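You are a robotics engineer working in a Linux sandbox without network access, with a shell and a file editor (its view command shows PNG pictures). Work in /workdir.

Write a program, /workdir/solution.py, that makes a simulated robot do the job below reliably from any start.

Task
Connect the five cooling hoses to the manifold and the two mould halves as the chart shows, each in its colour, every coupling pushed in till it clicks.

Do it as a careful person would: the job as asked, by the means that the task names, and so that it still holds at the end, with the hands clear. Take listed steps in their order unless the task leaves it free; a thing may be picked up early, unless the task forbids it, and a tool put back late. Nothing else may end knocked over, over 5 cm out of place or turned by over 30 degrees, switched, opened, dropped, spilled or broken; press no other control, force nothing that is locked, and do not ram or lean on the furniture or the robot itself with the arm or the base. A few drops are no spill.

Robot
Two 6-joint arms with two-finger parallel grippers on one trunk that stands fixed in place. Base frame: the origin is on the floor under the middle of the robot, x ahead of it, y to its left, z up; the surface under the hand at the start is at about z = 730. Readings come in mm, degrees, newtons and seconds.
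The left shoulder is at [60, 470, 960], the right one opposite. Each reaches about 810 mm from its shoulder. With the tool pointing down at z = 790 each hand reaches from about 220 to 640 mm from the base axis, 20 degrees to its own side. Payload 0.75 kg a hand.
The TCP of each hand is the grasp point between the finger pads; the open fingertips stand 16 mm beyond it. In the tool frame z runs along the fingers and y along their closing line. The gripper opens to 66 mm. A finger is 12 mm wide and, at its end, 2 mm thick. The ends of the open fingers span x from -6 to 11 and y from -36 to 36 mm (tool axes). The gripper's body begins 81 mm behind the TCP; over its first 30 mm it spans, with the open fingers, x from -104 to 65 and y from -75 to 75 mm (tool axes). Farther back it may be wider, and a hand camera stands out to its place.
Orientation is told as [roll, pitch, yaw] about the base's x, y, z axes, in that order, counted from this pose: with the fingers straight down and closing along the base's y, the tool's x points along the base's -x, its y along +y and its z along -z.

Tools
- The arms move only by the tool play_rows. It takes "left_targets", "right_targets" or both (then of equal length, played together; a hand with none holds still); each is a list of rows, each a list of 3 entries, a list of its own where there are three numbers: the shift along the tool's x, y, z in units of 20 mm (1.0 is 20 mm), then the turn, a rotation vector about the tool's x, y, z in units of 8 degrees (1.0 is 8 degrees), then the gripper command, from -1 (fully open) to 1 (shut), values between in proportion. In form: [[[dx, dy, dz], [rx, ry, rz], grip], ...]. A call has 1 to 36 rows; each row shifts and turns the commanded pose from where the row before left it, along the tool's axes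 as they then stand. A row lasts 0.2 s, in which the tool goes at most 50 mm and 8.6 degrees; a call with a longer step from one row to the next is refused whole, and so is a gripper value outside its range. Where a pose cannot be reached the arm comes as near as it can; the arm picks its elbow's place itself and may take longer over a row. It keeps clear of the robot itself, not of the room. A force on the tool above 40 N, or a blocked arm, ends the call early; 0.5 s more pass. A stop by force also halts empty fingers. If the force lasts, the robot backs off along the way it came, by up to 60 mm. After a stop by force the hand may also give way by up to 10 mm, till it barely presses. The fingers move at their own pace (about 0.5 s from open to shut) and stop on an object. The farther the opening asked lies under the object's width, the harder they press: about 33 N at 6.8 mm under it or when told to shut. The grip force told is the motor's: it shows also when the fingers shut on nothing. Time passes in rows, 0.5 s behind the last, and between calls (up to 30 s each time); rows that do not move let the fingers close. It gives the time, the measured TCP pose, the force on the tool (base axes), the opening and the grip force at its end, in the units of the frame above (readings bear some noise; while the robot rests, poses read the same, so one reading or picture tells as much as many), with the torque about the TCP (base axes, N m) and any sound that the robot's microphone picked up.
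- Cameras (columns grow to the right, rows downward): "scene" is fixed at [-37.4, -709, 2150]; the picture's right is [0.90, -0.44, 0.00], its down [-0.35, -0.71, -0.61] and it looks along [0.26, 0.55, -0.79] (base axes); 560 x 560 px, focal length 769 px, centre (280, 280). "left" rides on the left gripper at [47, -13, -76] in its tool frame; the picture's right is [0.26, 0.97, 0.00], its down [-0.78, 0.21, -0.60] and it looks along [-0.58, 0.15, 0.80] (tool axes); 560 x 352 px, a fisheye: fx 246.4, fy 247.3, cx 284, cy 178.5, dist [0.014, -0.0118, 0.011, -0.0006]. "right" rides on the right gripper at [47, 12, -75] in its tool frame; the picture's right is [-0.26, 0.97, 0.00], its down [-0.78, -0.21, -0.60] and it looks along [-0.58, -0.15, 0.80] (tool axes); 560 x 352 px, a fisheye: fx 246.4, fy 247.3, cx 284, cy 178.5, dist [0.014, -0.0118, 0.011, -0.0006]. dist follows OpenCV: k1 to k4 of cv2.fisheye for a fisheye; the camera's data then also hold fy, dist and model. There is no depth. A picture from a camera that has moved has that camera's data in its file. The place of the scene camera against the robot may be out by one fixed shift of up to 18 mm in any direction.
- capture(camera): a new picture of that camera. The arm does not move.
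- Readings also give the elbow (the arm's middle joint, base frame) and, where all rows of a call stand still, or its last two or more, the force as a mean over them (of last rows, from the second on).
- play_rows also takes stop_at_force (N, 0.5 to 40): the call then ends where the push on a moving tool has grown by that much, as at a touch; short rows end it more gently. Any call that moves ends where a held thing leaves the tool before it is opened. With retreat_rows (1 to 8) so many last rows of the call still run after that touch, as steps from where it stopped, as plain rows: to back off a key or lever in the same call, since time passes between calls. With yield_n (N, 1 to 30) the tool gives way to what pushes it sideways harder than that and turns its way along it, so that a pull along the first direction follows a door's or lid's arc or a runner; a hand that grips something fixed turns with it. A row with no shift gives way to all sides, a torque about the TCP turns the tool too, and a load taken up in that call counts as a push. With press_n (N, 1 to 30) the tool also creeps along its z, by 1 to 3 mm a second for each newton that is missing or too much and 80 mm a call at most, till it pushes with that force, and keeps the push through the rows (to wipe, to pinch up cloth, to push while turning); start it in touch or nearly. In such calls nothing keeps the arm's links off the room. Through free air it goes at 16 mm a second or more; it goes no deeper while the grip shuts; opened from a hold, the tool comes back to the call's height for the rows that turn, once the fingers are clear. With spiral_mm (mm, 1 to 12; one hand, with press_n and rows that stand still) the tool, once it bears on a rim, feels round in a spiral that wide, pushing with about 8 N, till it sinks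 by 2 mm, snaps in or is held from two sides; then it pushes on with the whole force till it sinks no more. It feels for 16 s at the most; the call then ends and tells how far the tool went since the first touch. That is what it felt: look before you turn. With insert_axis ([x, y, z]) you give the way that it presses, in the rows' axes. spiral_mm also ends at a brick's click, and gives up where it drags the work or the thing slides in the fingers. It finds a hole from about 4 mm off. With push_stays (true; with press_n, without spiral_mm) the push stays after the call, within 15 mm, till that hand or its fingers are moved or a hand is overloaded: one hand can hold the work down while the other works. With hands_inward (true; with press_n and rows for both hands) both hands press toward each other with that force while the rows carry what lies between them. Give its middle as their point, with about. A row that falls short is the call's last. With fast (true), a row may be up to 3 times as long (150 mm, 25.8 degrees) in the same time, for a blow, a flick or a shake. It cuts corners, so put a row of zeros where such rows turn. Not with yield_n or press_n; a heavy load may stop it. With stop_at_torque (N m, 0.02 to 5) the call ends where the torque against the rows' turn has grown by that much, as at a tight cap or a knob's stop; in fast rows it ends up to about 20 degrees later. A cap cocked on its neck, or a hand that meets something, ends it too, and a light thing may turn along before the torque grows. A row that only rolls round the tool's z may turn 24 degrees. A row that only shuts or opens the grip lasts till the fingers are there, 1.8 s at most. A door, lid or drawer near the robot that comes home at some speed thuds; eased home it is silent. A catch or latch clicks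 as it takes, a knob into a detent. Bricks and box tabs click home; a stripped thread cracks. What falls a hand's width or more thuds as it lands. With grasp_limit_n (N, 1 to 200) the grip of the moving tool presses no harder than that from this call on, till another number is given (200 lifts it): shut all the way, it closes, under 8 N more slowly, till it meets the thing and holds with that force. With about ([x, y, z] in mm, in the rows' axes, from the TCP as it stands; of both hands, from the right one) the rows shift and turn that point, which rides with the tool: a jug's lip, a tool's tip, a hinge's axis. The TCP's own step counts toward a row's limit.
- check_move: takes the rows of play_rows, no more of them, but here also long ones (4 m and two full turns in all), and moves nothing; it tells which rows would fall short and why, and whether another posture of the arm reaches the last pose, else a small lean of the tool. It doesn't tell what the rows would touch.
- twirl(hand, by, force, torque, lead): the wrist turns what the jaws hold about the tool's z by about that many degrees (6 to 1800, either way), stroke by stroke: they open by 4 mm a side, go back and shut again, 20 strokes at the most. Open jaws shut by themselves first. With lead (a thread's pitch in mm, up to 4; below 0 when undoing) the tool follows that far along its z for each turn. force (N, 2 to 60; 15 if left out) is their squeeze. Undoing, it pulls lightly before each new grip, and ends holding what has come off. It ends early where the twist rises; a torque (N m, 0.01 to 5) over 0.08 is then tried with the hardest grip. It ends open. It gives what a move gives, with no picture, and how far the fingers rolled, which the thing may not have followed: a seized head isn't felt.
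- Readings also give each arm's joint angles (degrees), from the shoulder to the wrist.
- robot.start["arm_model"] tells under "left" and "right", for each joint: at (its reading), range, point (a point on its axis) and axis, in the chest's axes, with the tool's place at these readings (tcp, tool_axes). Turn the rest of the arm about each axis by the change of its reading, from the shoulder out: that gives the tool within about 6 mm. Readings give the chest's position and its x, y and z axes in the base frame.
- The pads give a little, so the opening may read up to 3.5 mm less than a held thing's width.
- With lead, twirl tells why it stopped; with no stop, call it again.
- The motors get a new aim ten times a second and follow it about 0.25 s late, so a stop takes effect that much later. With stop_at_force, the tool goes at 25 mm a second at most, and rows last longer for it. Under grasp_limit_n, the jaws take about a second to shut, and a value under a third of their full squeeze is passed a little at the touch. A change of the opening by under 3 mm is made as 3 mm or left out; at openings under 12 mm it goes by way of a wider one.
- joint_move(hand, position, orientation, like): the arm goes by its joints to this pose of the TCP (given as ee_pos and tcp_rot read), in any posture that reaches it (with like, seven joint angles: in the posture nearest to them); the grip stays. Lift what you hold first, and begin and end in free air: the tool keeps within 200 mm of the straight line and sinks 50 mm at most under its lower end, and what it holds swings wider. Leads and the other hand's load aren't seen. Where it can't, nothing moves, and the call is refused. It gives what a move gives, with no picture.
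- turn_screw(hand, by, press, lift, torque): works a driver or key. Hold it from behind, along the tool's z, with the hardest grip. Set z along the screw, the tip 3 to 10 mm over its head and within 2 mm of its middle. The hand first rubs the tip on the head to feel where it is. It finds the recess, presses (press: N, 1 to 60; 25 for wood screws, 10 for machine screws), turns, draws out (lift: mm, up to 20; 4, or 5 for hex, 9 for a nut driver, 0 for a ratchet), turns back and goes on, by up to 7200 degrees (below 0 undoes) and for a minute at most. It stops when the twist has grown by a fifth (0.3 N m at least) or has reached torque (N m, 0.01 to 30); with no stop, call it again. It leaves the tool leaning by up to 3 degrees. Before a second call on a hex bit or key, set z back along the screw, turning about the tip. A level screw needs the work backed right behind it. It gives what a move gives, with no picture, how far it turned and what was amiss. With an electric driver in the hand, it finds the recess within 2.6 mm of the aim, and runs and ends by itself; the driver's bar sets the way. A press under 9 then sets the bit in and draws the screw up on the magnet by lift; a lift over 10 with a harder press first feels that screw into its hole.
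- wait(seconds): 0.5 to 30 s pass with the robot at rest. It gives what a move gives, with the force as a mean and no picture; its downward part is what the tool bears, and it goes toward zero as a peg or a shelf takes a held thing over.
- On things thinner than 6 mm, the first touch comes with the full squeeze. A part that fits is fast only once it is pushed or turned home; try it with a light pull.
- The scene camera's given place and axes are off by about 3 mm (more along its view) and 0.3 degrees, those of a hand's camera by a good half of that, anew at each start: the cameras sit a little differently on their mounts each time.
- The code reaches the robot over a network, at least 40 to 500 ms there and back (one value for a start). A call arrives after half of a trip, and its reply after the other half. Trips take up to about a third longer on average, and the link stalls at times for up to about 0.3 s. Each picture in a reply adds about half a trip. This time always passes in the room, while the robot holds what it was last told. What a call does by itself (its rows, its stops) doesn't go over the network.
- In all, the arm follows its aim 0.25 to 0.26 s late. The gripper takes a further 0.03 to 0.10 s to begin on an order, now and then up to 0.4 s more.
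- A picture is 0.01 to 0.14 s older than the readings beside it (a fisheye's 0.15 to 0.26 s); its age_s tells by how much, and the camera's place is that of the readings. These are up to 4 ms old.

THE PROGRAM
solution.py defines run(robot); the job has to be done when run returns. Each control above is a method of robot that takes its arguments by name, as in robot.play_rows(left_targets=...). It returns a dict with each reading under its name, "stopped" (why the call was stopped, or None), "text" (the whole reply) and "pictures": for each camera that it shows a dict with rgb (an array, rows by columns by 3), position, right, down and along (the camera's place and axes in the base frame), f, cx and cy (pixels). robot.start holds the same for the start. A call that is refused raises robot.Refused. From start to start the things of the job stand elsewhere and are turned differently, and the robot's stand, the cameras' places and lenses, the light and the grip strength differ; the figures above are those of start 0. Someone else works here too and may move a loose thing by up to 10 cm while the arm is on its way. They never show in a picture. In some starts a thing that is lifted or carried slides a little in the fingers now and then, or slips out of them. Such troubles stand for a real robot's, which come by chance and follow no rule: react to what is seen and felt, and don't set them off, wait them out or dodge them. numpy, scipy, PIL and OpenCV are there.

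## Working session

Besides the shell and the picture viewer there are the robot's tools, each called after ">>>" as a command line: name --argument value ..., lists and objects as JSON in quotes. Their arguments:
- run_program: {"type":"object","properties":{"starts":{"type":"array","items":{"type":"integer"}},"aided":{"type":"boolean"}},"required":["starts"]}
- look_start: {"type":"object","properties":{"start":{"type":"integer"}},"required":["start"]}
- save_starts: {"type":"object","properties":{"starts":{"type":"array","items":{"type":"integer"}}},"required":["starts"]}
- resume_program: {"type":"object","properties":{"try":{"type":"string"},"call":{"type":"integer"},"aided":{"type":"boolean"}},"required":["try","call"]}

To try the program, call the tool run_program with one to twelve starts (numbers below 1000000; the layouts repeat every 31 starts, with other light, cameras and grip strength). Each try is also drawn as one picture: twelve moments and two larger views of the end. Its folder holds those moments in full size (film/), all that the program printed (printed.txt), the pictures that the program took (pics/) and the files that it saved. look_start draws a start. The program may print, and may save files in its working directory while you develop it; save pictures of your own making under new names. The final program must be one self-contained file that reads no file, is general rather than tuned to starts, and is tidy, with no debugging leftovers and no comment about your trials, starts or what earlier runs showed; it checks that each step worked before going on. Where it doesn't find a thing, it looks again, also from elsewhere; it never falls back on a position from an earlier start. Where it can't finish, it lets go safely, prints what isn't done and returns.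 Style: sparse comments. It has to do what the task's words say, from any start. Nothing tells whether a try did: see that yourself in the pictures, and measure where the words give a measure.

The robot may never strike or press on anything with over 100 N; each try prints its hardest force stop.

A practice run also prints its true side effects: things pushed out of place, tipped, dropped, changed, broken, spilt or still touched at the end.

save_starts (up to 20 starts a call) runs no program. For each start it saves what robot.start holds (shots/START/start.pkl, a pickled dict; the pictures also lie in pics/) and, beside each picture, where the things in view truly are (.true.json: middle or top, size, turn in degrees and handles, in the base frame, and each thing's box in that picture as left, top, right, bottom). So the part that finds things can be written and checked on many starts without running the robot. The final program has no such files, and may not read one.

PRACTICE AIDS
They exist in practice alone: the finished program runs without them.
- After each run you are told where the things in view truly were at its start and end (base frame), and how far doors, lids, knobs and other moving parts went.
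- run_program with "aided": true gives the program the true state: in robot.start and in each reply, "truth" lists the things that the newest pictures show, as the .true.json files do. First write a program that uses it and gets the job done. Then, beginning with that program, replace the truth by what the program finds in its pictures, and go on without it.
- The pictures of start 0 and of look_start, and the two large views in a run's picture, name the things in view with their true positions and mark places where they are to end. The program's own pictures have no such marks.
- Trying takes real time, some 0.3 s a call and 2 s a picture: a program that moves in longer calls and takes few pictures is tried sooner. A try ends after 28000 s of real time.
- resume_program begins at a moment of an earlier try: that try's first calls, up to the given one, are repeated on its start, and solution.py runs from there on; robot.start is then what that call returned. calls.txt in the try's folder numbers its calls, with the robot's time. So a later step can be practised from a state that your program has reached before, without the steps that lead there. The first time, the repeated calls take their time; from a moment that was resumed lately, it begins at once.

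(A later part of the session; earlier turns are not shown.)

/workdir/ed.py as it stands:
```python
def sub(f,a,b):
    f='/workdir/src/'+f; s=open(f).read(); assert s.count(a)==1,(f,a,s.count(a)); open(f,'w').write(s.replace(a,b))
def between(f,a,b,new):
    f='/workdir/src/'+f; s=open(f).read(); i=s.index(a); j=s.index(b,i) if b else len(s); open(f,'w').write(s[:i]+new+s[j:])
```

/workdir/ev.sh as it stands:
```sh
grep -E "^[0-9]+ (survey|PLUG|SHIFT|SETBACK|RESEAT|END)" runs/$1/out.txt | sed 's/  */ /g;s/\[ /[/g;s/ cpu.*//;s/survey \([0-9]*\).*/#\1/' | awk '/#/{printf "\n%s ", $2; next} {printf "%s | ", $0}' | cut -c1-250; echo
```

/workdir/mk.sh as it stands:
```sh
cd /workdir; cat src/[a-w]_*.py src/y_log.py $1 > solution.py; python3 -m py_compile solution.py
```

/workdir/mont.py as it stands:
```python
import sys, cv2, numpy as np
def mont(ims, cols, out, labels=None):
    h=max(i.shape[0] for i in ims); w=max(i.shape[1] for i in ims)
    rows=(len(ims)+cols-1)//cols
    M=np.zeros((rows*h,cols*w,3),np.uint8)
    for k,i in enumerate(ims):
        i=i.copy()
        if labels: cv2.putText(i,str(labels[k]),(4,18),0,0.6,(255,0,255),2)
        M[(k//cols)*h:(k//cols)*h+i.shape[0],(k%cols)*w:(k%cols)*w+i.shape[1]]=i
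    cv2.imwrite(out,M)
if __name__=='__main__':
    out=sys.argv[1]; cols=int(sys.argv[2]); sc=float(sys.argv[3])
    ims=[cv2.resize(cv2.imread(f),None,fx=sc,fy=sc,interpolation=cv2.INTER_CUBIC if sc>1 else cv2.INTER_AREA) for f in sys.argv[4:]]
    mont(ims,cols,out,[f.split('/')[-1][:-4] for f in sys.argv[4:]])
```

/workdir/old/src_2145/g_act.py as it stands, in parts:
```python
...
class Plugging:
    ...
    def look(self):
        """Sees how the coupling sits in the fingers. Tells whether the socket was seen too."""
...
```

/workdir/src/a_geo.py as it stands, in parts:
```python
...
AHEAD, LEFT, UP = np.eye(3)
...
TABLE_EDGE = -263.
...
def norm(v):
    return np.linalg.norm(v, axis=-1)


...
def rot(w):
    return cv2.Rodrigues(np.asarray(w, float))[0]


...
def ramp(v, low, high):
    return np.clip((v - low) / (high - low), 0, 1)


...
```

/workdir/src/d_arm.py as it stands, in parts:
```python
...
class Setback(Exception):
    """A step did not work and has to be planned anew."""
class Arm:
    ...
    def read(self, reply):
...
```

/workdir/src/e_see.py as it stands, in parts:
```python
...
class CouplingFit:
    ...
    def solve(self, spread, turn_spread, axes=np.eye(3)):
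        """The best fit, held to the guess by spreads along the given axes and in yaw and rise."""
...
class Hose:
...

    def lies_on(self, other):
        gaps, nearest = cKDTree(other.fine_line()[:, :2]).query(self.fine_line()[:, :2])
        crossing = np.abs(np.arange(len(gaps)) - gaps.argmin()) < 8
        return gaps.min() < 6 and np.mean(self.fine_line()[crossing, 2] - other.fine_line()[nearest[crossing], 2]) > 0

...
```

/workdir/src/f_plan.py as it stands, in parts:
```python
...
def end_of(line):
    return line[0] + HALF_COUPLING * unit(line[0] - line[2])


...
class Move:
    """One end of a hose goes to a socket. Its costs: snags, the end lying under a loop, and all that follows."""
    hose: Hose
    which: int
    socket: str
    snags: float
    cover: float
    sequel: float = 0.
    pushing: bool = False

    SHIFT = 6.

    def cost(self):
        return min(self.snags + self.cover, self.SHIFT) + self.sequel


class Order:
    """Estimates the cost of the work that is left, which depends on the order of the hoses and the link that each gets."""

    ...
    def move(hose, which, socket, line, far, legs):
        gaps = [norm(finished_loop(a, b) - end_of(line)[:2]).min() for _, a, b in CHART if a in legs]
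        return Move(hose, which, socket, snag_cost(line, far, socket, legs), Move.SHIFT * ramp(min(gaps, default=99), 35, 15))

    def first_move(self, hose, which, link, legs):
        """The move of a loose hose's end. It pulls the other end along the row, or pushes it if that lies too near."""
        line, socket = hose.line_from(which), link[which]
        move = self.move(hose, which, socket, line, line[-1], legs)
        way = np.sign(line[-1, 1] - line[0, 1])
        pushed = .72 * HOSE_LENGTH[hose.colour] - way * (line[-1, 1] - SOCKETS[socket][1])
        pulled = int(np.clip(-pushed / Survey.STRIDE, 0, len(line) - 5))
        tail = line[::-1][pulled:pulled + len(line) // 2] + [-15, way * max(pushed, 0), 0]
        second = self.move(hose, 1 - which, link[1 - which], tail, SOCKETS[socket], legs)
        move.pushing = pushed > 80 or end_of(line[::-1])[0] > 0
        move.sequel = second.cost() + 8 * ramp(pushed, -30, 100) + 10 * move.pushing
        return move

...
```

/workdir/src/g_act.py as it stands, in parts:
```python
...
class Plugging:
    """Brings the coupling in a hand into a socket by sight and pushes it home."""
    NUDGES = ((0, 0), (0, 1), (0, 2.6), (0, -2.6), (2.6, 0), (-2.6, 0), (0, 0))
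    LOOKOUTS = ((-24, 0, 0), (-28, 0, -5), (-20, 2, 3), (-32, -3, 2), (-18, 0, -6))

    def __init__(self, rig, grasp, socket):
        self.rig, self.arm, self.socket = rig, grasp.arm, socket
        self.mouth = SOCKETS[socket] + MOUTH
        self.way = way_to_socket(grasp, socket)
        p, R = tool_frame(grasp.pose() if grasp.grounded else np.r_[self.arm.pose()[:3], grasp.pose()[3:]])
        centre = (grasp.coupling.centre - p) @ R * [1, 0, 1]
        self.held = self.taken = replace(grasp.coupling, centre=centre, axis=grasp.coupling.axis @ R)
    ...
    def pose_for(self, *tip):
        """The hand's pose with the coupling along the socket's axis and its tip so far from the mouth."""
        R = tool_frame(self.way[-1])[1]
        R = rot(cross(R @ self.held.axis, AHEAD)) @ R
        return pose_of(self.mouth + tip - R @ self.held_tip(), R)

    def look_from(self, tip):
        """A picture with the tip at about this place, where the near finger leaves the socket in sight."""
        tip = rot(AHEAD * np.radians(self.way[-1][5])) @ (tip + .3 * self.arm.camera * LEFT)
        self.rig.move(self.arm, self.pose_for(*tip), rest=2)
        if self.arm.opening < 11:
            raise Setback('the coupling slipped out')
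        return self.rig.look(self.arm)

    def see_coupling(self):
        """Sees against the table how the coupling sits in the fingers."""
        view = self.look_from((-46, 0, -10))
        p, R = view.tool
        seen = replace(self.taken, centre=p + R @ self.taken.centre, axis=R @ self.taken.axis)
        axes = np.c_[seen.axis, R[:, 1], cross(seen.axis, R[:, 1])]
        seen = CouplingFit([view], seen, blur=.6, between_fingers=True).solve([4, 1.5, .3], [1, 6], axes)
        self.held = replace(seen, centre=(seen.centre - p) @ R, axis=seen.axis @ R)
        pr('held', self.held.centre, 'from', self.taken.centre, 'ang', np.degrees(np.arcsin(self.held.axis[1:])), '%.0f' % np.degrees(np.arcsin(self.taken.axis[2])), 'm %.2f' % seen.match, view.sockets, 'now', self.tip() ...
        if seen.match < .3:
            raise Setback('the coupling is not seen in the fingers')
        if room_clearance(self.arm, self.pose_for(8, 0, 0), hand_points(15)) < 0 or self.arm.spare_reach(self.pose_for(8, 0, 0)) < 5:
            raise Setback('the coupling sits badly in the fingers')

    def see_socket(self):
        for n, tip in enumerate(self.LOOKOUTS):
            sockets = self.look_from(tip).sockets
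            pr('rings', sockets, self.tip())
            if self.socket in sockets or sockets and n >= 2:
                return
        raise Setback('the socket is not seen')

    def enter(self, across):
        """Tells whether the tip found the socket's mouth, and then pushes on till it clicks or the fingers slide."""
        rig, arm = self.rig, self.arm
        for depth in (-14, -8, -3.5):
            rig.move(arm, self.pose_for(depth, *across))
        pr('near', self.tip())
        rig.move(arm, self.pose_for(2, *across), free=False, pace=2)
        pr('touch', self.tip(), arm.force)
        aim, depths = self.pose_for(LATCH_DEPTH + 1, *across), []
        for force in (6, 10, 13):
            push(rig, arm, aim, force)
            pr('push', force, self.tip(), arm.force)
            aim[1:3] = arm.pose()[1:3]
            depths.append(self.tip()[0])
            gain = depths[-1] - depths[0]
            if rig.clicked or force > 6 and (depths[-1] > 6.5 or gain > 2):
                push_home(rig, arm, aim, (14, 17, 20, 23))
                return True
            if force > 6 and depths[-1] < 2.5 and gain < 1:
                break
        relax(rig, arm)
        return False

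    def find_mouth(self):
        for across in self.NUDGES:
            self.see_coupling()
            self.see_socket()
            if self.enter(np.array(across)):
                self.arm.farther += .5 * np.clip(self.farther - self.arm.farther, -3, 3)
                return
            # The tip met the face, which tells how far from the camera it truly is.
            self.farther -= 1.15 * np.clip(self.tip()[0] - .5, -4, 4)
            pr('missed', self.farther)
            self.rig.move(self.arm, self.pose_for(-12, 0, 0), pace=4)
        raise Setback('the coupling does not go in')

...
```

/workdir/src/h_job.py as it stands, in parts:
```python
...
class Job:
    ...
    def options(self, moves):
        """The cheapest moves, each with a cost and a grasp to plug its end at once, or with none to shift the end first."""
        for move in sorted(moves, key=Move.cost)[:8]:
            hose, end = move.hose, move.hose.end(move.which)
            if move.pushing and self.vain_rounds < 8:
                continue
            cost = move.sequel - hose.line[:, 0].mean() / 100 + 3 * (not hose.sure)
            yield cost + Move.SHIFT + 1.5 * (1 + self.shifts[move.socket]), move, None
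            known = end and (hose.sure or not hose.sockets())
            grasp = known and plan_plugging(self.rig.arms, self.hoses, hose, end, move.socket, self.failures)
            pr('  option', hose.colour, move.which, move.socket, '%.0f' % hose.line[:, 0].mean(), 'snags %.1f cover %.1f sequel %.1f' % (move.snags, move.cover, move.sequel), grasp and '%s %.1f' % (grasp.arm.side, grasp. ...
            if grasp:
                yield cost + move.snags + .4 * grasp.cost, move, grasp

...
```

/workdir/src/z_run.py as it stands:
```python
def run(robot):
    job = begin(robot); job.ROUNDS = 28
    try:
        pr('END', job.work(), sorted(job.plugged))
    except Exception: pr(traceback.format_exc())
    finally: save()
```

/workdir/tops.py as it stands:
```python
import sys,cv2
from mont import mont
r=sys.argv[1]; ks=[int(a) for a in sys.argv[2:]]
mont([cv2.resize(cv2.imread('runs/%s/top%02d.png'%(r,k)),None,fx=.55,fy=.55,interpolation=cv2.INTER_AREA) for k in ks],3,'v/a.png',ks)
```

```bash
cd /workdir; cp -r src old/src_0530; cat ed.py t4.py; sh ev.sh 030_start33
```

```text
def sub(f,a,b):
    f='/workdir/src/'+f; s=open(f).read(); assert s.count(a)==1,(f,a,s.count(a)); open(f,'w').write(s.replace(a,b))
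def between(f,a,b,new):
    f='/workdir/src/'+f; s=open(f).read(); i=s.index(a); j=s.index(b,i) if b else len(s); open(f,'w').write(s[:i]+new+s[j:])
# offline planning: t4.py run:surveytag ...
exec(open('t5.py').read().split("if __name__")[0])
def tag(n): return ''
def show(j): pass
class Done(Exception): pass
def pick(rig,g): raise Done
_L={}
def mkjob(run,tg):
    if run not in _L: _L.clear(); _L[run]=rawlog(run)
    L=_L[run]; idx=[i for i,e in enumerate(L) if e[0]=='capture' and e[3]['tag']=='survey_'+tg][:8]
    class R: start=L[0][2]
    job=Job(R); vars(job.rig.calibration).update(L[min(idx[-1]+1,len(L)-1)][3]['cal'])
    job.plugged|=L[idx[0]][3]['job']['plugged']; job.vain_rounds=L[idx[0]][3]['job']['vain_rounds']
    job.survey=Survey([view_at(L,i) for i in idx]); job.hoses=[h for c in COLOURS for h in job.survey.hoses(c,job.plugged,[])]
    for h in job.hoses:
        if len(h.sockets())<2: pr('  ', h.colour, h.sure, *['%s %.0f m%.2f' % (e.socket or e.centre, yaw_of(e.axis), e.match) for e in h.ends], h.line[-1] if len(h.ends) < 2 else '')
    return job
if __name__=='__main__':
  ims=[]
  for a in sys.argv[1:]:
    print('==',a); job=mkjob(*a.split(':')); t=time.time()
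    try: print(job.step())
    except Done: pass
    print('time %.1f'%(time.time()-t)); ims.append(cv2.resize(topview(job.survey,job.hoses),None,fx=.6,fy=.6,interpolation=cv2.INTER_AREA))
  mont(ims,3,'v/a.png',sys.argv[1:])

#1 28 PLUG yellow E right [-111.3 -500.4 13.3 -102. 23.8 7. ] 30.0 | 
#2 87 PLUG yellow D left [-136.9 -253.2 14.6 81.9 16.8 20. ] 30.0 | 
#3 132 PLUG red B left [-91.2 44.8 9.6 83.4 21. 0. ] 30.0 | 
#4 175 PLUG red 3 left [-152.7 -414.1 12.1 -93.3 21.5 20. ] 21.0 | 
#5 239 PLUG blue C left [-155.5 -465.4 12.2 -78.6 26.7 7. ] 25.0 | 
#6 285 SHIFT blue 2 left False [-198.6 -216.9 13.2 106.8 12. 0. ] 17.0 by [-173.7 -299.7 175. 106.8] 168 to [-105. -190. 30. 91.8] | 
#7 319 PLUG blue 2 left [-221.5 -44. 11.8 83.4 20.6 20. ] 30.0 | 
#8 366 PLUG blue A left [-140.2 130. 8.8 54.6 19.8 0. ] 30.0 | 
#9 411 SHIFT blue 1 left False [-213.8 -8.5 23.3 -180. 4. -13. ] 22.0 by [-134.9 -20.9 175. -180. ] 126 to [-75. -160. 30. -120.] | 421 SETBACK the fingers came down on something | 
#10 444 SHIFT blue 1 left False [-174.6 -7.8 29.8 -173.7 12. 0. ] 22.0 by [-88.7 1.6 175. -173.7] 123 to [-75. -115. 30. -113.7] | 
#11 473 SHIFT blue 1 left False [-215.4 -74.2 34.5 -162.3 2. 0. ] 22.0 by [-142.1 -50.8 175. -162.3] 175 to [-60. -70. 30. -102.3] | 501 RESEAT C [-14.8 -364.5 45.9] | 
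#12 553 SHIFT blue 1 left False [-242.4 -258.5 19. -127.8 8. -13. ] 22.0 by [-182.7 -201.4 93. -127.8] 93 to [-165. -325. 30. -112.8] | 564 SETBACK the fingers did not shut on it | 
#13 587 PLUG red F right [-114.2 -494. 12.6 -81. 22. 20. ] 30.0 | 598 SETBACK the fingers did not shut on it | 
#14 621 SHIFT blue 1 left False [-210.7 -210.9 30.4 -127.3 6. 0. ] 22.0 by [-161.8 -146.6 138. -127.3] 92 to [-120. -280. 30. -112.3] | 
#15 653 PLUG blue 1 left [-154.5 -362.5 22. -106.6 5.3 0. ] 30.0 | 
#16 699 PLUG red F right [-102. -504.4 12.1 -82.1 22.7 7. ] 30.0 | 
#17 758 SHIFT red 4 left False [-163.2 -261.6 6. 99. 0. 0. ] 22.0 by [-151.5 -335.7 175. 99. ] 127 to [-120. -250. 30. 84.] | 777 SETBACK the hose is caught | 
#18 800 SHIFT red 4 left False [-156.3 -223.2 72.8 46.7 -46.1 0. ] 22.0 by [-166.2 -233.7 111. 46.7] 85 to [-90. -130. 30. 46.7] | 
#19 834 SHIFT red 4 left False [-165.2 -250.1 93.4 70.9 -19.1 0. ] 22.0 by [-183.9 -304. 145.4 70.9] 96 to [-105. -175. 30. 70.9] | 
#20 873 SHIFT red 4 left False [-135.1 -172.3 27. -129.9 37.9 0. ] 22.0 by [-148. -187.8 138. -129.9] 85 to [-105. -130. 30. -129.9] | 
#21 905 PLUG red 4 left [-88.6 -132.9 16.3 48.4 -1.4 -14. ] 30.0 | 926 SETBACK the coupling is not seen in the fingers | 
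#22 953 SHIFT red 4 left False [-163.4 -192.5 28.4 60.8 -10.2 0. ] 17.0 by [-194.8 -248.6 153. 60.8] 85 to [-135. -160. 30. 60.8] | 
#23 984 SHIFT red 4 left False [-166.1 -243.2 38.5 77.6 16. 0. ] 22.0 by [-185.5 -331.2 175. 77.6] 92 to [-120. -220. 30. 77.6] | 
#24 1024 PLUG red 4 left [-75.3 -165.3 14.6 30.5 10.8 7. ] 21.0 | 1051 SETBACK the coupling is not seen in the fingers | 
#25 1077 SHIFT red 4 left False [-232.6 -230. 95.2 99.1 42.1 0. ] 22.0 by [-218.2 -319.7 136. 99.1] 85 to [-90. -130. 30. 54.1] | 1080 SETBACK it is not where it was | 
#26 1094 SHIFT red 4 right False [-205.4 -336.9 18. 103. 20. 0. ] 22.0 by [-184.3 -428.3 175. 103. ] 97 to [-150. -295. 30. 88.] | 
#27 1125 SHIFT red 4 left False [-240.5 -239.4 9.1 -131. 24. -13. ] 22.0 by [-240. -270.6 85. -131. ] 85 to [-90. -130. 30. -131.] | 1147 END False ['1', '2', '3', 'A', 'B', 'C', 'D', 'E', 'F'] | 
```

```bash
cd /workdir; python3 - <<'E'
exec(open('/workdir/ed.py').read())
sub('f_plan.py','''    SHIFT = 6.

    def cost(self):
        return min(self.snags + self.cover, self.SHIFT) + self.sequel
''','''    SHIFT = 6.

    def shifting(self):
        return self.SHIFT + self.snags / 2

    def cost(self):
        return min(self.snags + self.cover, self.shifting()) + self.sequel
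''')
sub('h_job.py','''        for move in sorted(moves, key=Move.cost)[:8]:
            hose, end = move.hose, move.hose.end(move.which)
            if move.pushing and self.vain_rounds < 8:
                continue
            cost = move.sequel - hose.line[:, 0].mean() / 100 + 3 * (not hose.sure)
            yield cost + Move.SHIFT + 1.5''','''        for move in sorted(moves, key=lambda move: move.cost() + move.hose.distance() / 30)[:8]:
            hose, end = move.hose, move.hose.end(move.which)
            if move.pushing and self.vain_rounds < 8:
                continue
            cost = move.sequel + hose.distance() / 30 + 3 * (not hose.sure)
            yield cost + move.shifting() + 1.5''')
sub('e_see.py','''    def lies_on(self, other):''','''    def distance(self):
        """How far from the sockets' face the hose lies."""
        return -self.line[:, 0].mean()

    def lies_on(self, other):''')
between('g_act.py','    NUDGES = ','    LOOKOUTS','''    NUDGES = ((0, 0), (0, .5), (.4, -2.2), (.4, 2.3), (2.4, .5), (-2.2, 0), (2.2, -1.8), (0, 3.5), (0, 0))
''')
between('g_act.py','    def look_from(self, tip):','        p, R = view.tool','''    def look_from(self, pose):
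        self.rig.move(self.arm, pose, rest=2)
        if self.arm.opening < 11:
            raise Setback('the coupling slipped out')
        return self.rig.look(self.arm)

    def see_coupling(self):
        """Tips the hand forward to see against the table how the coupling sits in the fingers."""
        view = self.look_from(self.way[-1] + [-60, 0, -5, 0, -15, 0])
''')
sub('g_act.py','.solve([4, 1.5, .3], [1, 6], axes)','.solve([5, 1.5, .3], [.3, 8], axes)')
sub('g_act.py','''        for n, tip in enumerate(self.LOOKOUTS):
            sockets = self.look_from(tip).sockets
''','''        """Looks from places where the near finger leaves the socket in sight."""
        for n, tip in enumerate(self.LOOKOUTS):
            tip = rot(AHEAD * np.radians(self.way[-1][5])) @ (tip + .3 * self.arm.camera * LEFT)
            sockets = self.look_from(self.pose_for(*tip)).sockets
''')
sub('g_act.py','self.pose_for(2, *across), free=False','self.pose_for(1.3, *across), free=False')
sub('g_act.py','''            if force > 6 and depths[-1] < 2.5 and gain < 1:''','''            if depths[-1] < .8 or force > 6 and depths[-1] < 2.5 and gain < 1:''')
sub('g_act.py','''            if self.enter(np.array(across)):''','''            if self.enter(np.multiply(across, (np.sign(self.arm.chain.shoulder[1]), 1))):''')
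sub('g_act.py','np.clip(self.tip()[0] - .5, -4, 4)','np.clip(self.tip()[0] - .4, -4, 4)')
E
python3 t4.py 030_start33:1 030_start33:3 030_start33:5 030_start42:1 030_start44:1 030_start68:1 2>&1 | sed 's/  */ /g;s/\[ /[/g' | grep -v True
```

```text
== 030_start33:1
 option yellow 1 E -85 snags 0.0 cover 0.0 sequel 9.6 right 3.3
 option red 0 B -123 snags 0.0 cover 0.0 sequel 15.6 left 1.2
 option blue 0 A -172 snags 0.0 cover 0.0 sequel 17.5 left 1.5
 option red 1 3 -123 snags 0.0 cover 0.0 sequel 20.2 left 3.8
 option red 0 B -85 snags 0.0 cover 0.0 sequel 27.5 None
 option blue 0 A -183 snags 0.0 cover 0.0 sequel 26.3 left 1.5
 option blue 1 C -172 snags 0.0 cover 0.0 sequel 27.5 left 1.3
PLUG yellow E right [-111.3 -500.4 13.3 -102. 23.8 7. ] 30.0 
time 2.6
== 030_start33:3
 option red 0 B -127 snags 0.0 cover 0.0 sequel 9.0 left 1.2
 option red 1 F -93 snags 0.0 cover 0.0 sequel 12.8 right 4.8
 option blue 0 A -173 snags 0.0 cover 0.0 sequel 16.4 left 1.6
 option red 1 F -127 snags 0.0 cover 6.0 sequel 12.7 None
 option red 1 3 -127 snags 0.0 cover 6.0 sequel 13.3 left 12.6
 option red 0 B -93 snags 0.0 cover 0.0 sequel 21.3 None
 option blue 1 C -173 snags 0.0 cover 0.0 sequel 19.7 left 1.3
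 option blue 0 A -182 snags 0.0 cover 0.0 sequel 22.5 left 1.6
PLUG red B left [-91.2 44.8 9.6 83.4 21. 0. ] 30.0 
time 2.2
== 030_start33:5
 option red 0 F -150 snags 0.0 cover 2.7 sequel 12.5 right 11.1
 option blue 1 C -191 snags 0.0 cover 0.0 sequel 16.7 left 4.6
 option blue 0 A -187 snags 0.0 cover 0.0 sequel 17.6 None
 option blue 1 C -187 snags 0.0 cover 4.1 sequel 16.3 left 3.4
 option blue 0 2 -187 snags 0.0 cover 0.0 sequel 20.6 None
 option blue 0 A -191 snags 0.0 cover 0.0 sequel 23.3 left 1.5
 option blue 1 1 -191 snags 0.0 cover 0.0 sequel 26.8 left 4.4
PLUG red F right [-110.8 -494.4 12.1 -78.8 21.4 20. ] 25.0 
time 1.4
== 030_start42:1
 red False [-44.9 -33.3 11.8] 80 m1.06 [-116.9 -491.9 7.5] -97 m1.05 
 red False [-150.1 -27.9 12.5] 90 m1.06 [-40.9 -477. 8.9] -62 m0.81 
 option yellow 1 E -65 snags 0.0 cover 0.0 sequel 12.1 left 11.1
 option blue 0 A -184 snags 0.0 cover 0.0 sequel 12.1 left 3.8
 option red 0 B -121 snags 0.0 cover 0.0 sequel 15.6 left 1.2
 option red 1 F -121 snags 0.0 cover 0.0 sequel 19.0 right 2.9
 option red 0 B -85 snags 0.0 cover 0.0 sequel 21.5 left 1.7
 option red 1 F -85 snags 0.0 cover 0.0 sequel 23.4 right 2.6
 option blue 0 A -223 snags 0.0 cover 0.0 sequel 21.5 left 3.2
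PLUG yellow E left [-18.7 -341.4 15.4 -70.4 18.6 20. ] 21.0 
time 2.1
== 030_start44:1
 option yellow 0 E -91 snags 0.0 cover 0.0 sequel 13.7 left 4.9
 option red 0 B -44 snags 0.0 cover 0.0 sequel 17.9 left 2.9
 option blue 0 A -167 snags 0.0 cover 0.0 sequel 14.5 left 1.6
 option red 1 3 -44 snags 0.0 cover 0.0 sequel 22.2 left 12.1
 option red 1 F -44 snags 0.0 cover 0.0 sequel 22.9 left 17.9
 option red 0 B -37 snags 0.0 cover 0.0 sequel 23.9 left 6.2
 option red 1 F -37 snags 0.0 cover 0.0 sequel 26.2 right 1.2
 option blue 0 2 -167 snags 0.0 cover 0.0 sequel 22.8 left 1.1
PLUG yellow E left [-74.1 -327.5 9.1 -87.5 24.4 7. ] 30.0 
time 3.2
== 030_start68:1
 option blue 1 C -52 snags 0.0 cover 0.0 sequel 33.0 None
 option blue 1 1 -52 snags 0.0 cover 0.0 sequel 33.0 None
SHIFT blue C left False [-34.1 -129.1 63. -56.7 24. 0. ] 22.0 by [-180. -180. 175. -90.8] 175 to [-180. -175. 30. -71.7] 
time 1.1
```

```bash
cd /workdir; python3 tops.py 030_start33 1 7 8 9 10 11; grep -E "^(3[4-9][0-9]|40[0-9]|41[01]) " runs/030_start33/out.txt | grep -vE "push|down" | sed 's/  */ /g;s/\[ /[/g' | cut -c1-200
```

```text
341 held [-4.6 1. 18.7] from [-3.8 -0. 18.3] ang [0. 15.3] 20 m 0.90 ['2'] now [-43.7 -0.6 -7.7] TRUE [-0.7 -0.7 -1.4] tilt 94
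343 rings ['2'] [-23.8 -5.6 -1.4]
346 near [-4.3 0.7 0.7]
347 touch [0.8 0.4 0.5] [-5. 4.3 2.1]
351 ** None snap
366 survey 8 {'red': [4, 188, 195], 'blue': [6, 69, 127]} cpu 125
366 red True [-168.4 -35.6 9.6] 91 m1.06 [-112.4 -494.7 9.6] -81 m1.06 
366 blue True [-137.9 133.1 9.1] 55 m0.96 [-233.8 -300.9 11.9] -82 m0.80 
366 seated B [-13.8 0.6 0.5] 1.05 3 [-13.2 1.5 0.4] 0.78 2 [-12.4 1.1 -0.6] 0.70 C [-13.7 4.9 0.8] 0.68 D [-13.5 5.4 0.4] 1.05 E [-12.6 4. -0.2] 1.05
366 option blue 0 A -224 snags 0.0 cover 0.0 sequel 12.0 left 1.5
366 option blue 1 1 -224 snags 0.0 cover 0.0 sequel 12.7 None
366 PLUG blue A left [-140.2 130. 8.8 54.6 19.8 0. ] 30.0 cpu 126
369 hover [-136.7 134. 6.5] [1.2 0.9 -2.7] 53 1 m 1.06 TRUE [0.6 -0.7 0.9] tilt 90
371 hover [-136.3 134.7 6.2] [0.4 0.7 -0.2] 53 1 m 1.06 TRUE [0.2 -1.4 1.1] tilt 90
379 shut 14.5 [3.2 -0.9 1.1 0. 0.2 -0.6] [-1.5 -0.8 6.9]
380 carry 0 [1.2 1.8 1.4] [3.4 2.1 -3.5] 14.5
381 carry 1 [-1.6 -0.8 -0. ] [-0.9 -0.7 -3. ] 14.5
382 carry 2 [-1.8 0.4 -3.1] [-4.2 -2.8 0.4] 14.5
383 carry 3 [-0.2 1.2 2.1] [4.8 1. -3.1] 14.5
384 carry 4 [1.1 1. -1.6] [-4.2 2.1 0.7] 14.5
386 held [-3. 1.4 14.9] from [-3.8 -0. 15.1] ang [0.3 18.8] 20 m 1.06 ['1', 'A'] now [-47.6 -2.4 -10.8] TRUE [-1.3 -1.8 0.1] tilt 89
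388 rings ['1', 'A'] [-26.1 -4.4 -2.5]
391 near [-3.4 -1.3 0.9]
392 touch [1.1 0.5 -0.4] [-4. 0.3 0.2]
396 ** None snap
411 survey 9 {'red': [4, 187, 194], 'blue': [52, 516]} cpu 138
411 red True [-168.4 -35.7 9.7] 91 m1.06 [-112.1 -495. 9.3] -81 m1.06 
411 blue True A 0 m1.00 [-447.7 -10.9 4. ]
411 seated A [-13.6 0.6 1.9] 1.05 B [-13.8 0.6 0. ] 1.05 3 [-12.9 0.7 -1.2] 0.84 2 [-12.6 0.9 -1.2] 0.67 C [-13.4 4.9 0.7] 0.81 D [-13.2 5.1 0.3] 1.05 E [-12. 3.8 -0. ] 1.05
411 option blue 1 1 -241 snags 0.0 cover 0.0 sequel 8.7 None
411 SHIFT blue 1 left False [-213.8 -8.5 23.3 -180. 4. -13. ] 22.0 by [-134.9 -20.9 175. -180. ] 126 to [-75. -160. 30. -120.] cpu 140
```

View /workdir/v/a.png

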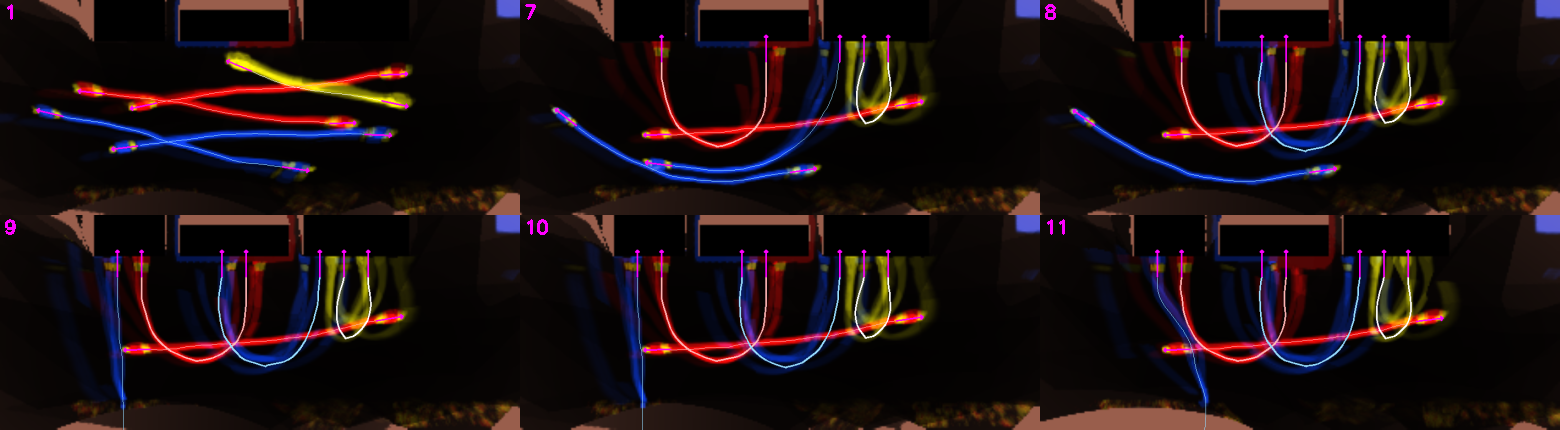

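```bash
cd /workdir; cat > st8.py <<'E'
import sys,re,glob,numpy as np
np.set_printoptions(linewidth=220,suppress=True,precision=0)
SY=dict(zip('AB1234CDEF',(0,44,146,190,234,278,368,412,456,500)))
n=lambda s:[float(x) for x in re.findall(r'-?\d+\.?\d*',s)]
out=[]
for pat in sys.argv[1:]:
  for run in sorted(glob.glob('runs/'+pat+'*')):
    H=[]; pend=None; carries=0
    for l in open(run+'/out.txt'):
        w=l.split()
        if len(w)<3: continue
        if w[1]=='survey': H=[]
        if w[1] in('red','blue','yellow'):
            H.append((w[1],w[3] if w[3] in SY else None,[np.array(n(x)) for x in re.findall(r'\[.*?\]',l)],l))
            if pend and w[3]==pend['s']:
                e=H[-1][2][0]; out.append((pend['far'][0],'%s %s %s %s far %s dy %.0f mean %s draw %d -> %s dy %.0f %s'%(run[5:],pend['call'],w[1],pend['s'],pend['far'][:2],pend['far'][1]+SY[pend['s']],pend['mean'],carries>4,e[:2],e[1]+SY[pend['s']],'' if l.count(' m')>1 else 'UNSEEN'))); pend=None
        if w[1]=='carry': carries+=1
        if w[1]=='option': pass
        if w[1]=='SHIFT': pend=None
        if w[1]=='PLUG':
            p=np.array(n(l.split('[')[1])[:2]); pend=None; carries=0
            for c,s,E,_ in H:
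                if c==w[2] and not s and len(E)==2:
                    d=[np.linalg.norm(e[:2]-p) for e in E]
                    if min(d)<15: pend=dict(s=w[3],far=E[int(np.argmax(d))],call=w[0],mean=E[int(np.argmin(d))][:2])
for o in sorted(out): print(o[1].replace('. ',' ').replace('.]',']'))
E
python3 st8.py 027 028 029 030 | sed 's/  */ /g;s/\[ /[/g;s/_start/_/'
```

```text
029_68 392 red 3 far [-255 162] dy 396 mean [-216 -303] draw 1 -> [-238 105] dy 339 
030_54 401 blue 2 far [-251 -544] dy -354 mean [-78 -114] draw 1 -> [-189 -532] dy -342 
028_41 579 blue 2 far [-245 -501] dy -311 mean [-166 -46] draw 1 -> [-246 -495] dy -305 
030_50 522 blue A far [-240 -426] dy -426 mean [-208 39] draw 1 -> [-227 -344] dy -344 
029_50 336 blue A far [-240 -425] dy -425 mean [-204 39] draw 1 -> [-237 -341] dy -341 
028_41 221 blue A far [-236 -448] dy -448 mean [-219 15] draw 1 -> [-221 -345] dy -345 
029_67 591 blue A far [-234 -439] dy -439 mean [-226 27] draw 1 -> [-230 -344] dy -344 
030_33 366 blue A far [-234 -301] dy -301 mean [-138 133] draw 1 -> [-448 -11] dy -11 UNSEEN
028_47 470 blue A far [-231 -445] dy -445 mean [-187 18] draw 1 -> [-221 -345] dy -345 
027_53 571 blue A far [-230 -356] dy -356 mean [-147 102] draw 1 -> [-246 -325] dy -325 
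030_44 740 blue A far [-229 -516] dy -516 mean [-221 -50] draw 1 -> [-212 -345] dy -345 
027_62 511 blue A far [-225 -370] dy -370 mean [-219 94] draw 1 -> [-229 -335] dy -335 
029_69 296 blue C far [-225 -17] dy 351 mean [-220 -482] draw 1 -> [-238 -40] dy 328 
028_46 478 blue A far [-220 -393] dy -393 mean [-196 69] draw 1 -> [-225 -336] dy -336 
029_46 561 blue A far [-218 -415] dy -415 mean [-204 51] draw 0 -> [-249 -338] dy -338 
027_46 387 blue A far [-218 -395] dy -395 mean [-197 70] draw 1 -> [-226 -344] dy -344 
030_50 405 blue 2 far [-218 -540] dy -350 mean [-186 -76] draw 0 -> [-227 -529] dy -339 
029_50 133 blue 2 far [-217 -540] dy -350 mean [-184 -77] draw 0 -> [-225 -533] dy -343 
027_45 599 blue A far [-217 -366] dy -366 mean [-136 93] draw 0 -> [-230 -346] dy -346 
030_42 660 blue C far [-214 30] dy 398 mean [-231 -435] draw 0 -> [-246 -38] dy 330 
030_54 517 blue A far [-213 -429] dy -429 mean [-186 33] draw 0 -> [-248 -340] dy -340 
029_54 318 blue A far [-211 -432] dy -432 mean [-186 34] draw 0 -> [-246 -342] dy -342 
028_60 641 blue A far [-210 -381] dy -381 mean [-193 83] draw 0 -> [-231 -346] dy -346 
028_47 168 blue 2 far [-207 -557] dy -367 mean [-167 -93] draw 0 -> [-211 -543] dy -353 
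027_45 509 blue 2 far [-203 -547] dy -357 mean [-179 -82] draw 0 -> [-224 -523] dy -333 
028_41 477 red 3 far [-202 93] dy 327 mean [-135 -367] draw 0 -> [-234 33] dy 267 
030_68 470 red F far [-198 -114] dy 386 mean [-138 -577] draw 0 -> [-200 -138] dy 362 
027_62 348 blue C far [-197 -17] dy 351 mean [-199 -483] draw 0 -> [-211 -20] dy 348 
030_42 319 red F far [-188 -72] dy 428 mean [-104 -525] draw 0 -> [-191 -165] dy 335 UNSEEN
030_33 239 blue C far [-187 -10] dy 358 mean [-154 -470] draw 0 -> [-196 -18] dy 350 
030_68 657 blue A far [-186 -431] dy -431 mean [-207 32] draw 0 -> [-232 -345] dy -345 
027_62 612 red 4 far [-185 -394] dy -116 mean [-87 61] draw 0 -> [-297 -208] dy 70 UNSEEN
029_46 437 red 3 far [-184 119] dy 353 mean [-115 -340] draw 0 -> [-188 84] dy 318 
027_46 193 red 3 far [-183 104] dy 338 mean [-101 -354] draw 0 -> [-179 117] dy 351 
029_68 240 blue A far [-182 -434] dy -434 mean [-208 31] draw 0 -> [-211 -361] dy -361 
029_69 559 blue A far [-181 -448] dy -448 mean [-187 17] draw 0 -> [-226 -346] dy -346 
029_68 978 red F far [-180 -147] dy 353 mean [-80 -571] draw 0 -> [-183 -143] dy 357 
030_33 699 red F far [-173 -51] dy 449 mean [-101 -509] draw 0 -> [-193 -125] dy 375 
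028_46 308 red 3 far [-172 109] dy 343 mean [-85 -348] draw 0 -> [-181 120] dy 354 
030_42 794 blue A far [-172 -512] dy -512 mean [-203 -49] draw 0 -> [-244 -342] dy -342 
030_68 281 blue C far [-167 96] dy 464 mean [-147 -360] draw 0 -> [-176 -11] dy 357 
027_53 312 blue 2 far [-162 -574] dy -384 mean [-170 -106] draw 0 -> [-188 -549] dy -359 
030_44 26 blue 2 far [-162 -556] dy -366 mean [-170 -87] draw 0 -> [-173 -550] dy -360 
028_47 364 red B far [-161 -398] dy -354 mean [-64 57] draw 0 -> [-164 -399] dy -355 
027_62 93 yellow E far [-158 -43] dy 413 mean [-120 -338] draw 0 -> [-197 -261] dy 195 
027_53 417 red B far [-154 -450] dy -406 mean [-80 8] draw 0 -> [-164 -410] dy -366 
027_45 307 red B far [-154 -432] dy -388 mean [-100 29] draw 0 -> [-166 -413] dy -369 
030_33 132 red B far [-152 -408] dy -364 mean [-91 49] draw 0 -> [-152 -419] dy -375 
027_53 60 yellow E far [-149 -137] dy 319 mean [-215 -429] draw 0 -> [-156 -250] dy 206 
030_50 140 red B far [-143 -440] dy -396 mean [-112 22] draw 0 -> [-163 -408] dy -364 
029_50 237 red B far [-142 -439] dy -395 mean [-112 23] draw 0 -> [-171 -398] dy -354 
030_54 188 red F far [-141 -50] dy 450 mean [-158 -516] draw 0 -> [-150 -139] dy 361 
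029_54 101 yellow E far [-140 -242] dy 214 mean [-116 -535] draw 0 -> [-151 -255] dy 201 
029_54 619 red F far [-139 -109] dy 391 mean [-164 -573] draw 0 -> [-156 -143] dy 357 
029_69 419 red B far [-134 -472] dy -428 mean [-118 -7] draw 0 -> [-158 -406] dy -362 
028_60 146 red F far [-121 -89] dy 411 mean [-75 -553] draw 0 -> [-125 -133] dy 367 
027_45 395 red F far [-116 -147] dy 353 mean [-13 -600] draw 0 -> [-128 -153] dy 347 
030_42 176 red B far [-116 -491] dy -447 mean [-43 -32] draw 0 -> [-164 -402] dy -358 
028_47 26 yellow E far [-112 -22] dy 434 mean [-58 -312] draw 0 -> [-169 -253] dy 203 
028_46 206 blue 2 far [-111 -599] dy -409 mean [-170 -137] draw 0 -> [-124 -561] dy -371 
030_44 118 yellow E far [-111 -38] dy 418 mean [-74 -331] draw 0 -> [-198 -266] dy 190 
029_46 334 blue 2 far [-111 -598] dy -408 mean [-168 -136] draw 0 -> [-148 -547] dy -357 
027_46 285 blue 2 far [-110 -600] dy -410 mean [-169 -136] draw 0 -> [-155 -547] dy -357 
028_41 313 red F far [-107 -87] dy 413 mean [-57 -549] draw 0 -> [-122 -126] dy 374 
029_50 575 red 4 far [-104 -520] dy -242 mean [-36 -60] draw 0 -> [-397 -97] dy 181 UNSEEN
030_42 54 yellow E far [-104 -61] dy 395 mean [-17 -344] draw 0 -> [-186 -273] dy 183 
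030_54 277 red B far [-100 -469] dy -425 mean [-49 -6] draw 0 -> [-116 -410] dy -366 
029_54 1080 red B far [-100 -519] dy -475 mean [-88 -55] draw 0 -> [-122 -424] dy -380 
029_67 320 red F far [-99 -20] dy 480 mean [-173 -480] draw 0 -> [-104 -125] dy 375 
029_46 227 red F far [-98 -64] dy 436 mean [-170 -524] draw 0 -> [-121 -130] dy 370 
030_54 26 yellow E far [-91 -27] dy 429 mean [-38 -314] draw 0 -> [-134 -244] dy 212 
028_60 551 blue C far [-89 -64] dy 304 mean [-219 -509] draw 0 -> [-105 -43] dy 325 
027_62 246 red 3 far [-87 130] dy 364 mean [-196 -322] draw 0 -> [-111 113] dy 347 
029_69 28 yellow E far [-83 -75] dy 381 mean [-91 -372] draw 0 -> [-129 -254] dy 202 
027_46 28 yellow E far [-82 -68] dy 388 mean [-84 -365] draw 0 -> [-144 -248] dy 208 
028_46 28 yellow E far [-81 -68] dy 388 mean [-85 -364] draw 0 -> [-142 -248] dy 208 
029_46 28 yellow E far [-80 -70] dy 386 mean [-84 -365] draw 0 -> [-143 -251] dy 205 
029_50 28 yellow E far [-80 -69] dy 387 mean [-79 -366] draw 0 -> [-130 -252] dy 204 
030_50 26 yellow E far [-79 -68] dy 388 mean [-80 -365] draw 0 -> [-135 -256] dy 200 
028_41 97 yellow E far [-73 -280] dy 176 mean [-130 -570] draw 0 -> [-138 -240] dy 216 
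029_68 61 yellow E far [-72 -98] dy 358 mean [-80 -394] draw 0 -> [-184 -263] dy 193 
030_68 61 yellow E far [-70 -98] dy 358 mean [-76 -395] draw 0 -> [-166 -250] dy 206 
029_67 223 blue 2 far [-67 -598] dy -408 mean [-189 -150] draw 0 -> [-105 -557] dy -367 
029_67 450 red B far [-60 -475] dy -431 mean [-152 -16] draw 0 -> [-115 -398] dy -354 
030_33 28 yellow E far [-43 -222] dy 234 mean [-112 -505] draw 0 -> [-137 -248] dy 208 
030_68 157 red B far [-41 -467] dy -423 mean [-39 0] draw 0 -> [-96 -396] dy -352 
027_46 607 red F far [-39 -24] dy 476 mean [-199 -428] draw 0 -> [-110 -144] dy 356 
030_50 262 red F far [-38 -60] dy 440 mean [-106 -520] draw 0 -> [-113 -148] dy 352 
028_47 261 red 4 far [-37 -670] dy -392 mean [-16 -238] draw 0 -> [-90 -616] dy -338 
027_53 206 red F far [-36 -96] dy 404 mean [-96 -556] draw 0 -> [-80 -151] dy 349 
029_67 26 yellow E far [-36 -59] dy 397 mean [-33 -358] draw 0 -> [-119 -250] dy 206 
030_44 468 red F far [-34 -125] dy 375 mean [-68 -589] draw 0 -> [-59 -163] dy 337 
028_60 415 red B far [-30 -388] dy -344 mean [-40 74] draw 0 -> [-50 -370] dy -326 
029_69 190 red F far [-28 -67] dy 433 mean [-104 -524] draw 0 -> [-100 -146] dy 354 
029_54 445 blue C far [-23 -119] dy 249 mean [-224 -534] draw 0 -> [-30 -88] dy 280 
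027_45 26 yellow E far [-22 -184] dy 272 mean [-272 -337] draw 0 -> [-138 -243] dy 213 
028_60 26 yellow E far [-12 -174] dy 282 mean [-41 -476] draw 0 -> [-146 -255] dy 201 
030_44 333 red B far [-10 -409] dy -365 mean [-41 52] draw 0 -> [-19 -381] dy -337 
```

```bash
cd /workdir; python3 - <<'E'
exec(open('/workdir/ed.py').read())
sub('f_plan.py','''        move.sequel = second.cost() + 8 * ramp(pushed, -30, 100) + 10 * move.pushing
''','''        over_edge = ramp(pushed, -45, -10) * ramp(end_of(line[::-1])[0], TABLE_EDGE + 68, TABLE_EDGE + 38)
        move.sequel = second.cost() + 8 * ramp(pushed, -30, 100) + 10 * move.pushing + 12 * over_edge
''')
E
python3 t4.py 030_start33:8 028_start41:14 2>&1 | sed 's/  */ /g;s/\[ /[/g' | grep -v True; sh mk.sh src/z_run.py
```

```text
== 030_start33:8
 option blue 1 1 -224 snags 0.0 cover 0.0 sequel 15.3 None
 option blue 0 A -224 snags 0.0 cover 0.0 sequel 26.6 left 1.5
time 2.0
== 028_start41:14
 option blue 0 C -196 snags 0.0 cover 0.0 sequel 8.1 right 7.0
 option blue 1 2 -196 snags 0.0 cover 4.5 sequel 14.6 left 5.5
PLUG blue C right [-244.4 -497.3 9.9 -102.6 19.9 0. ] 30.0 
time 0.9
```

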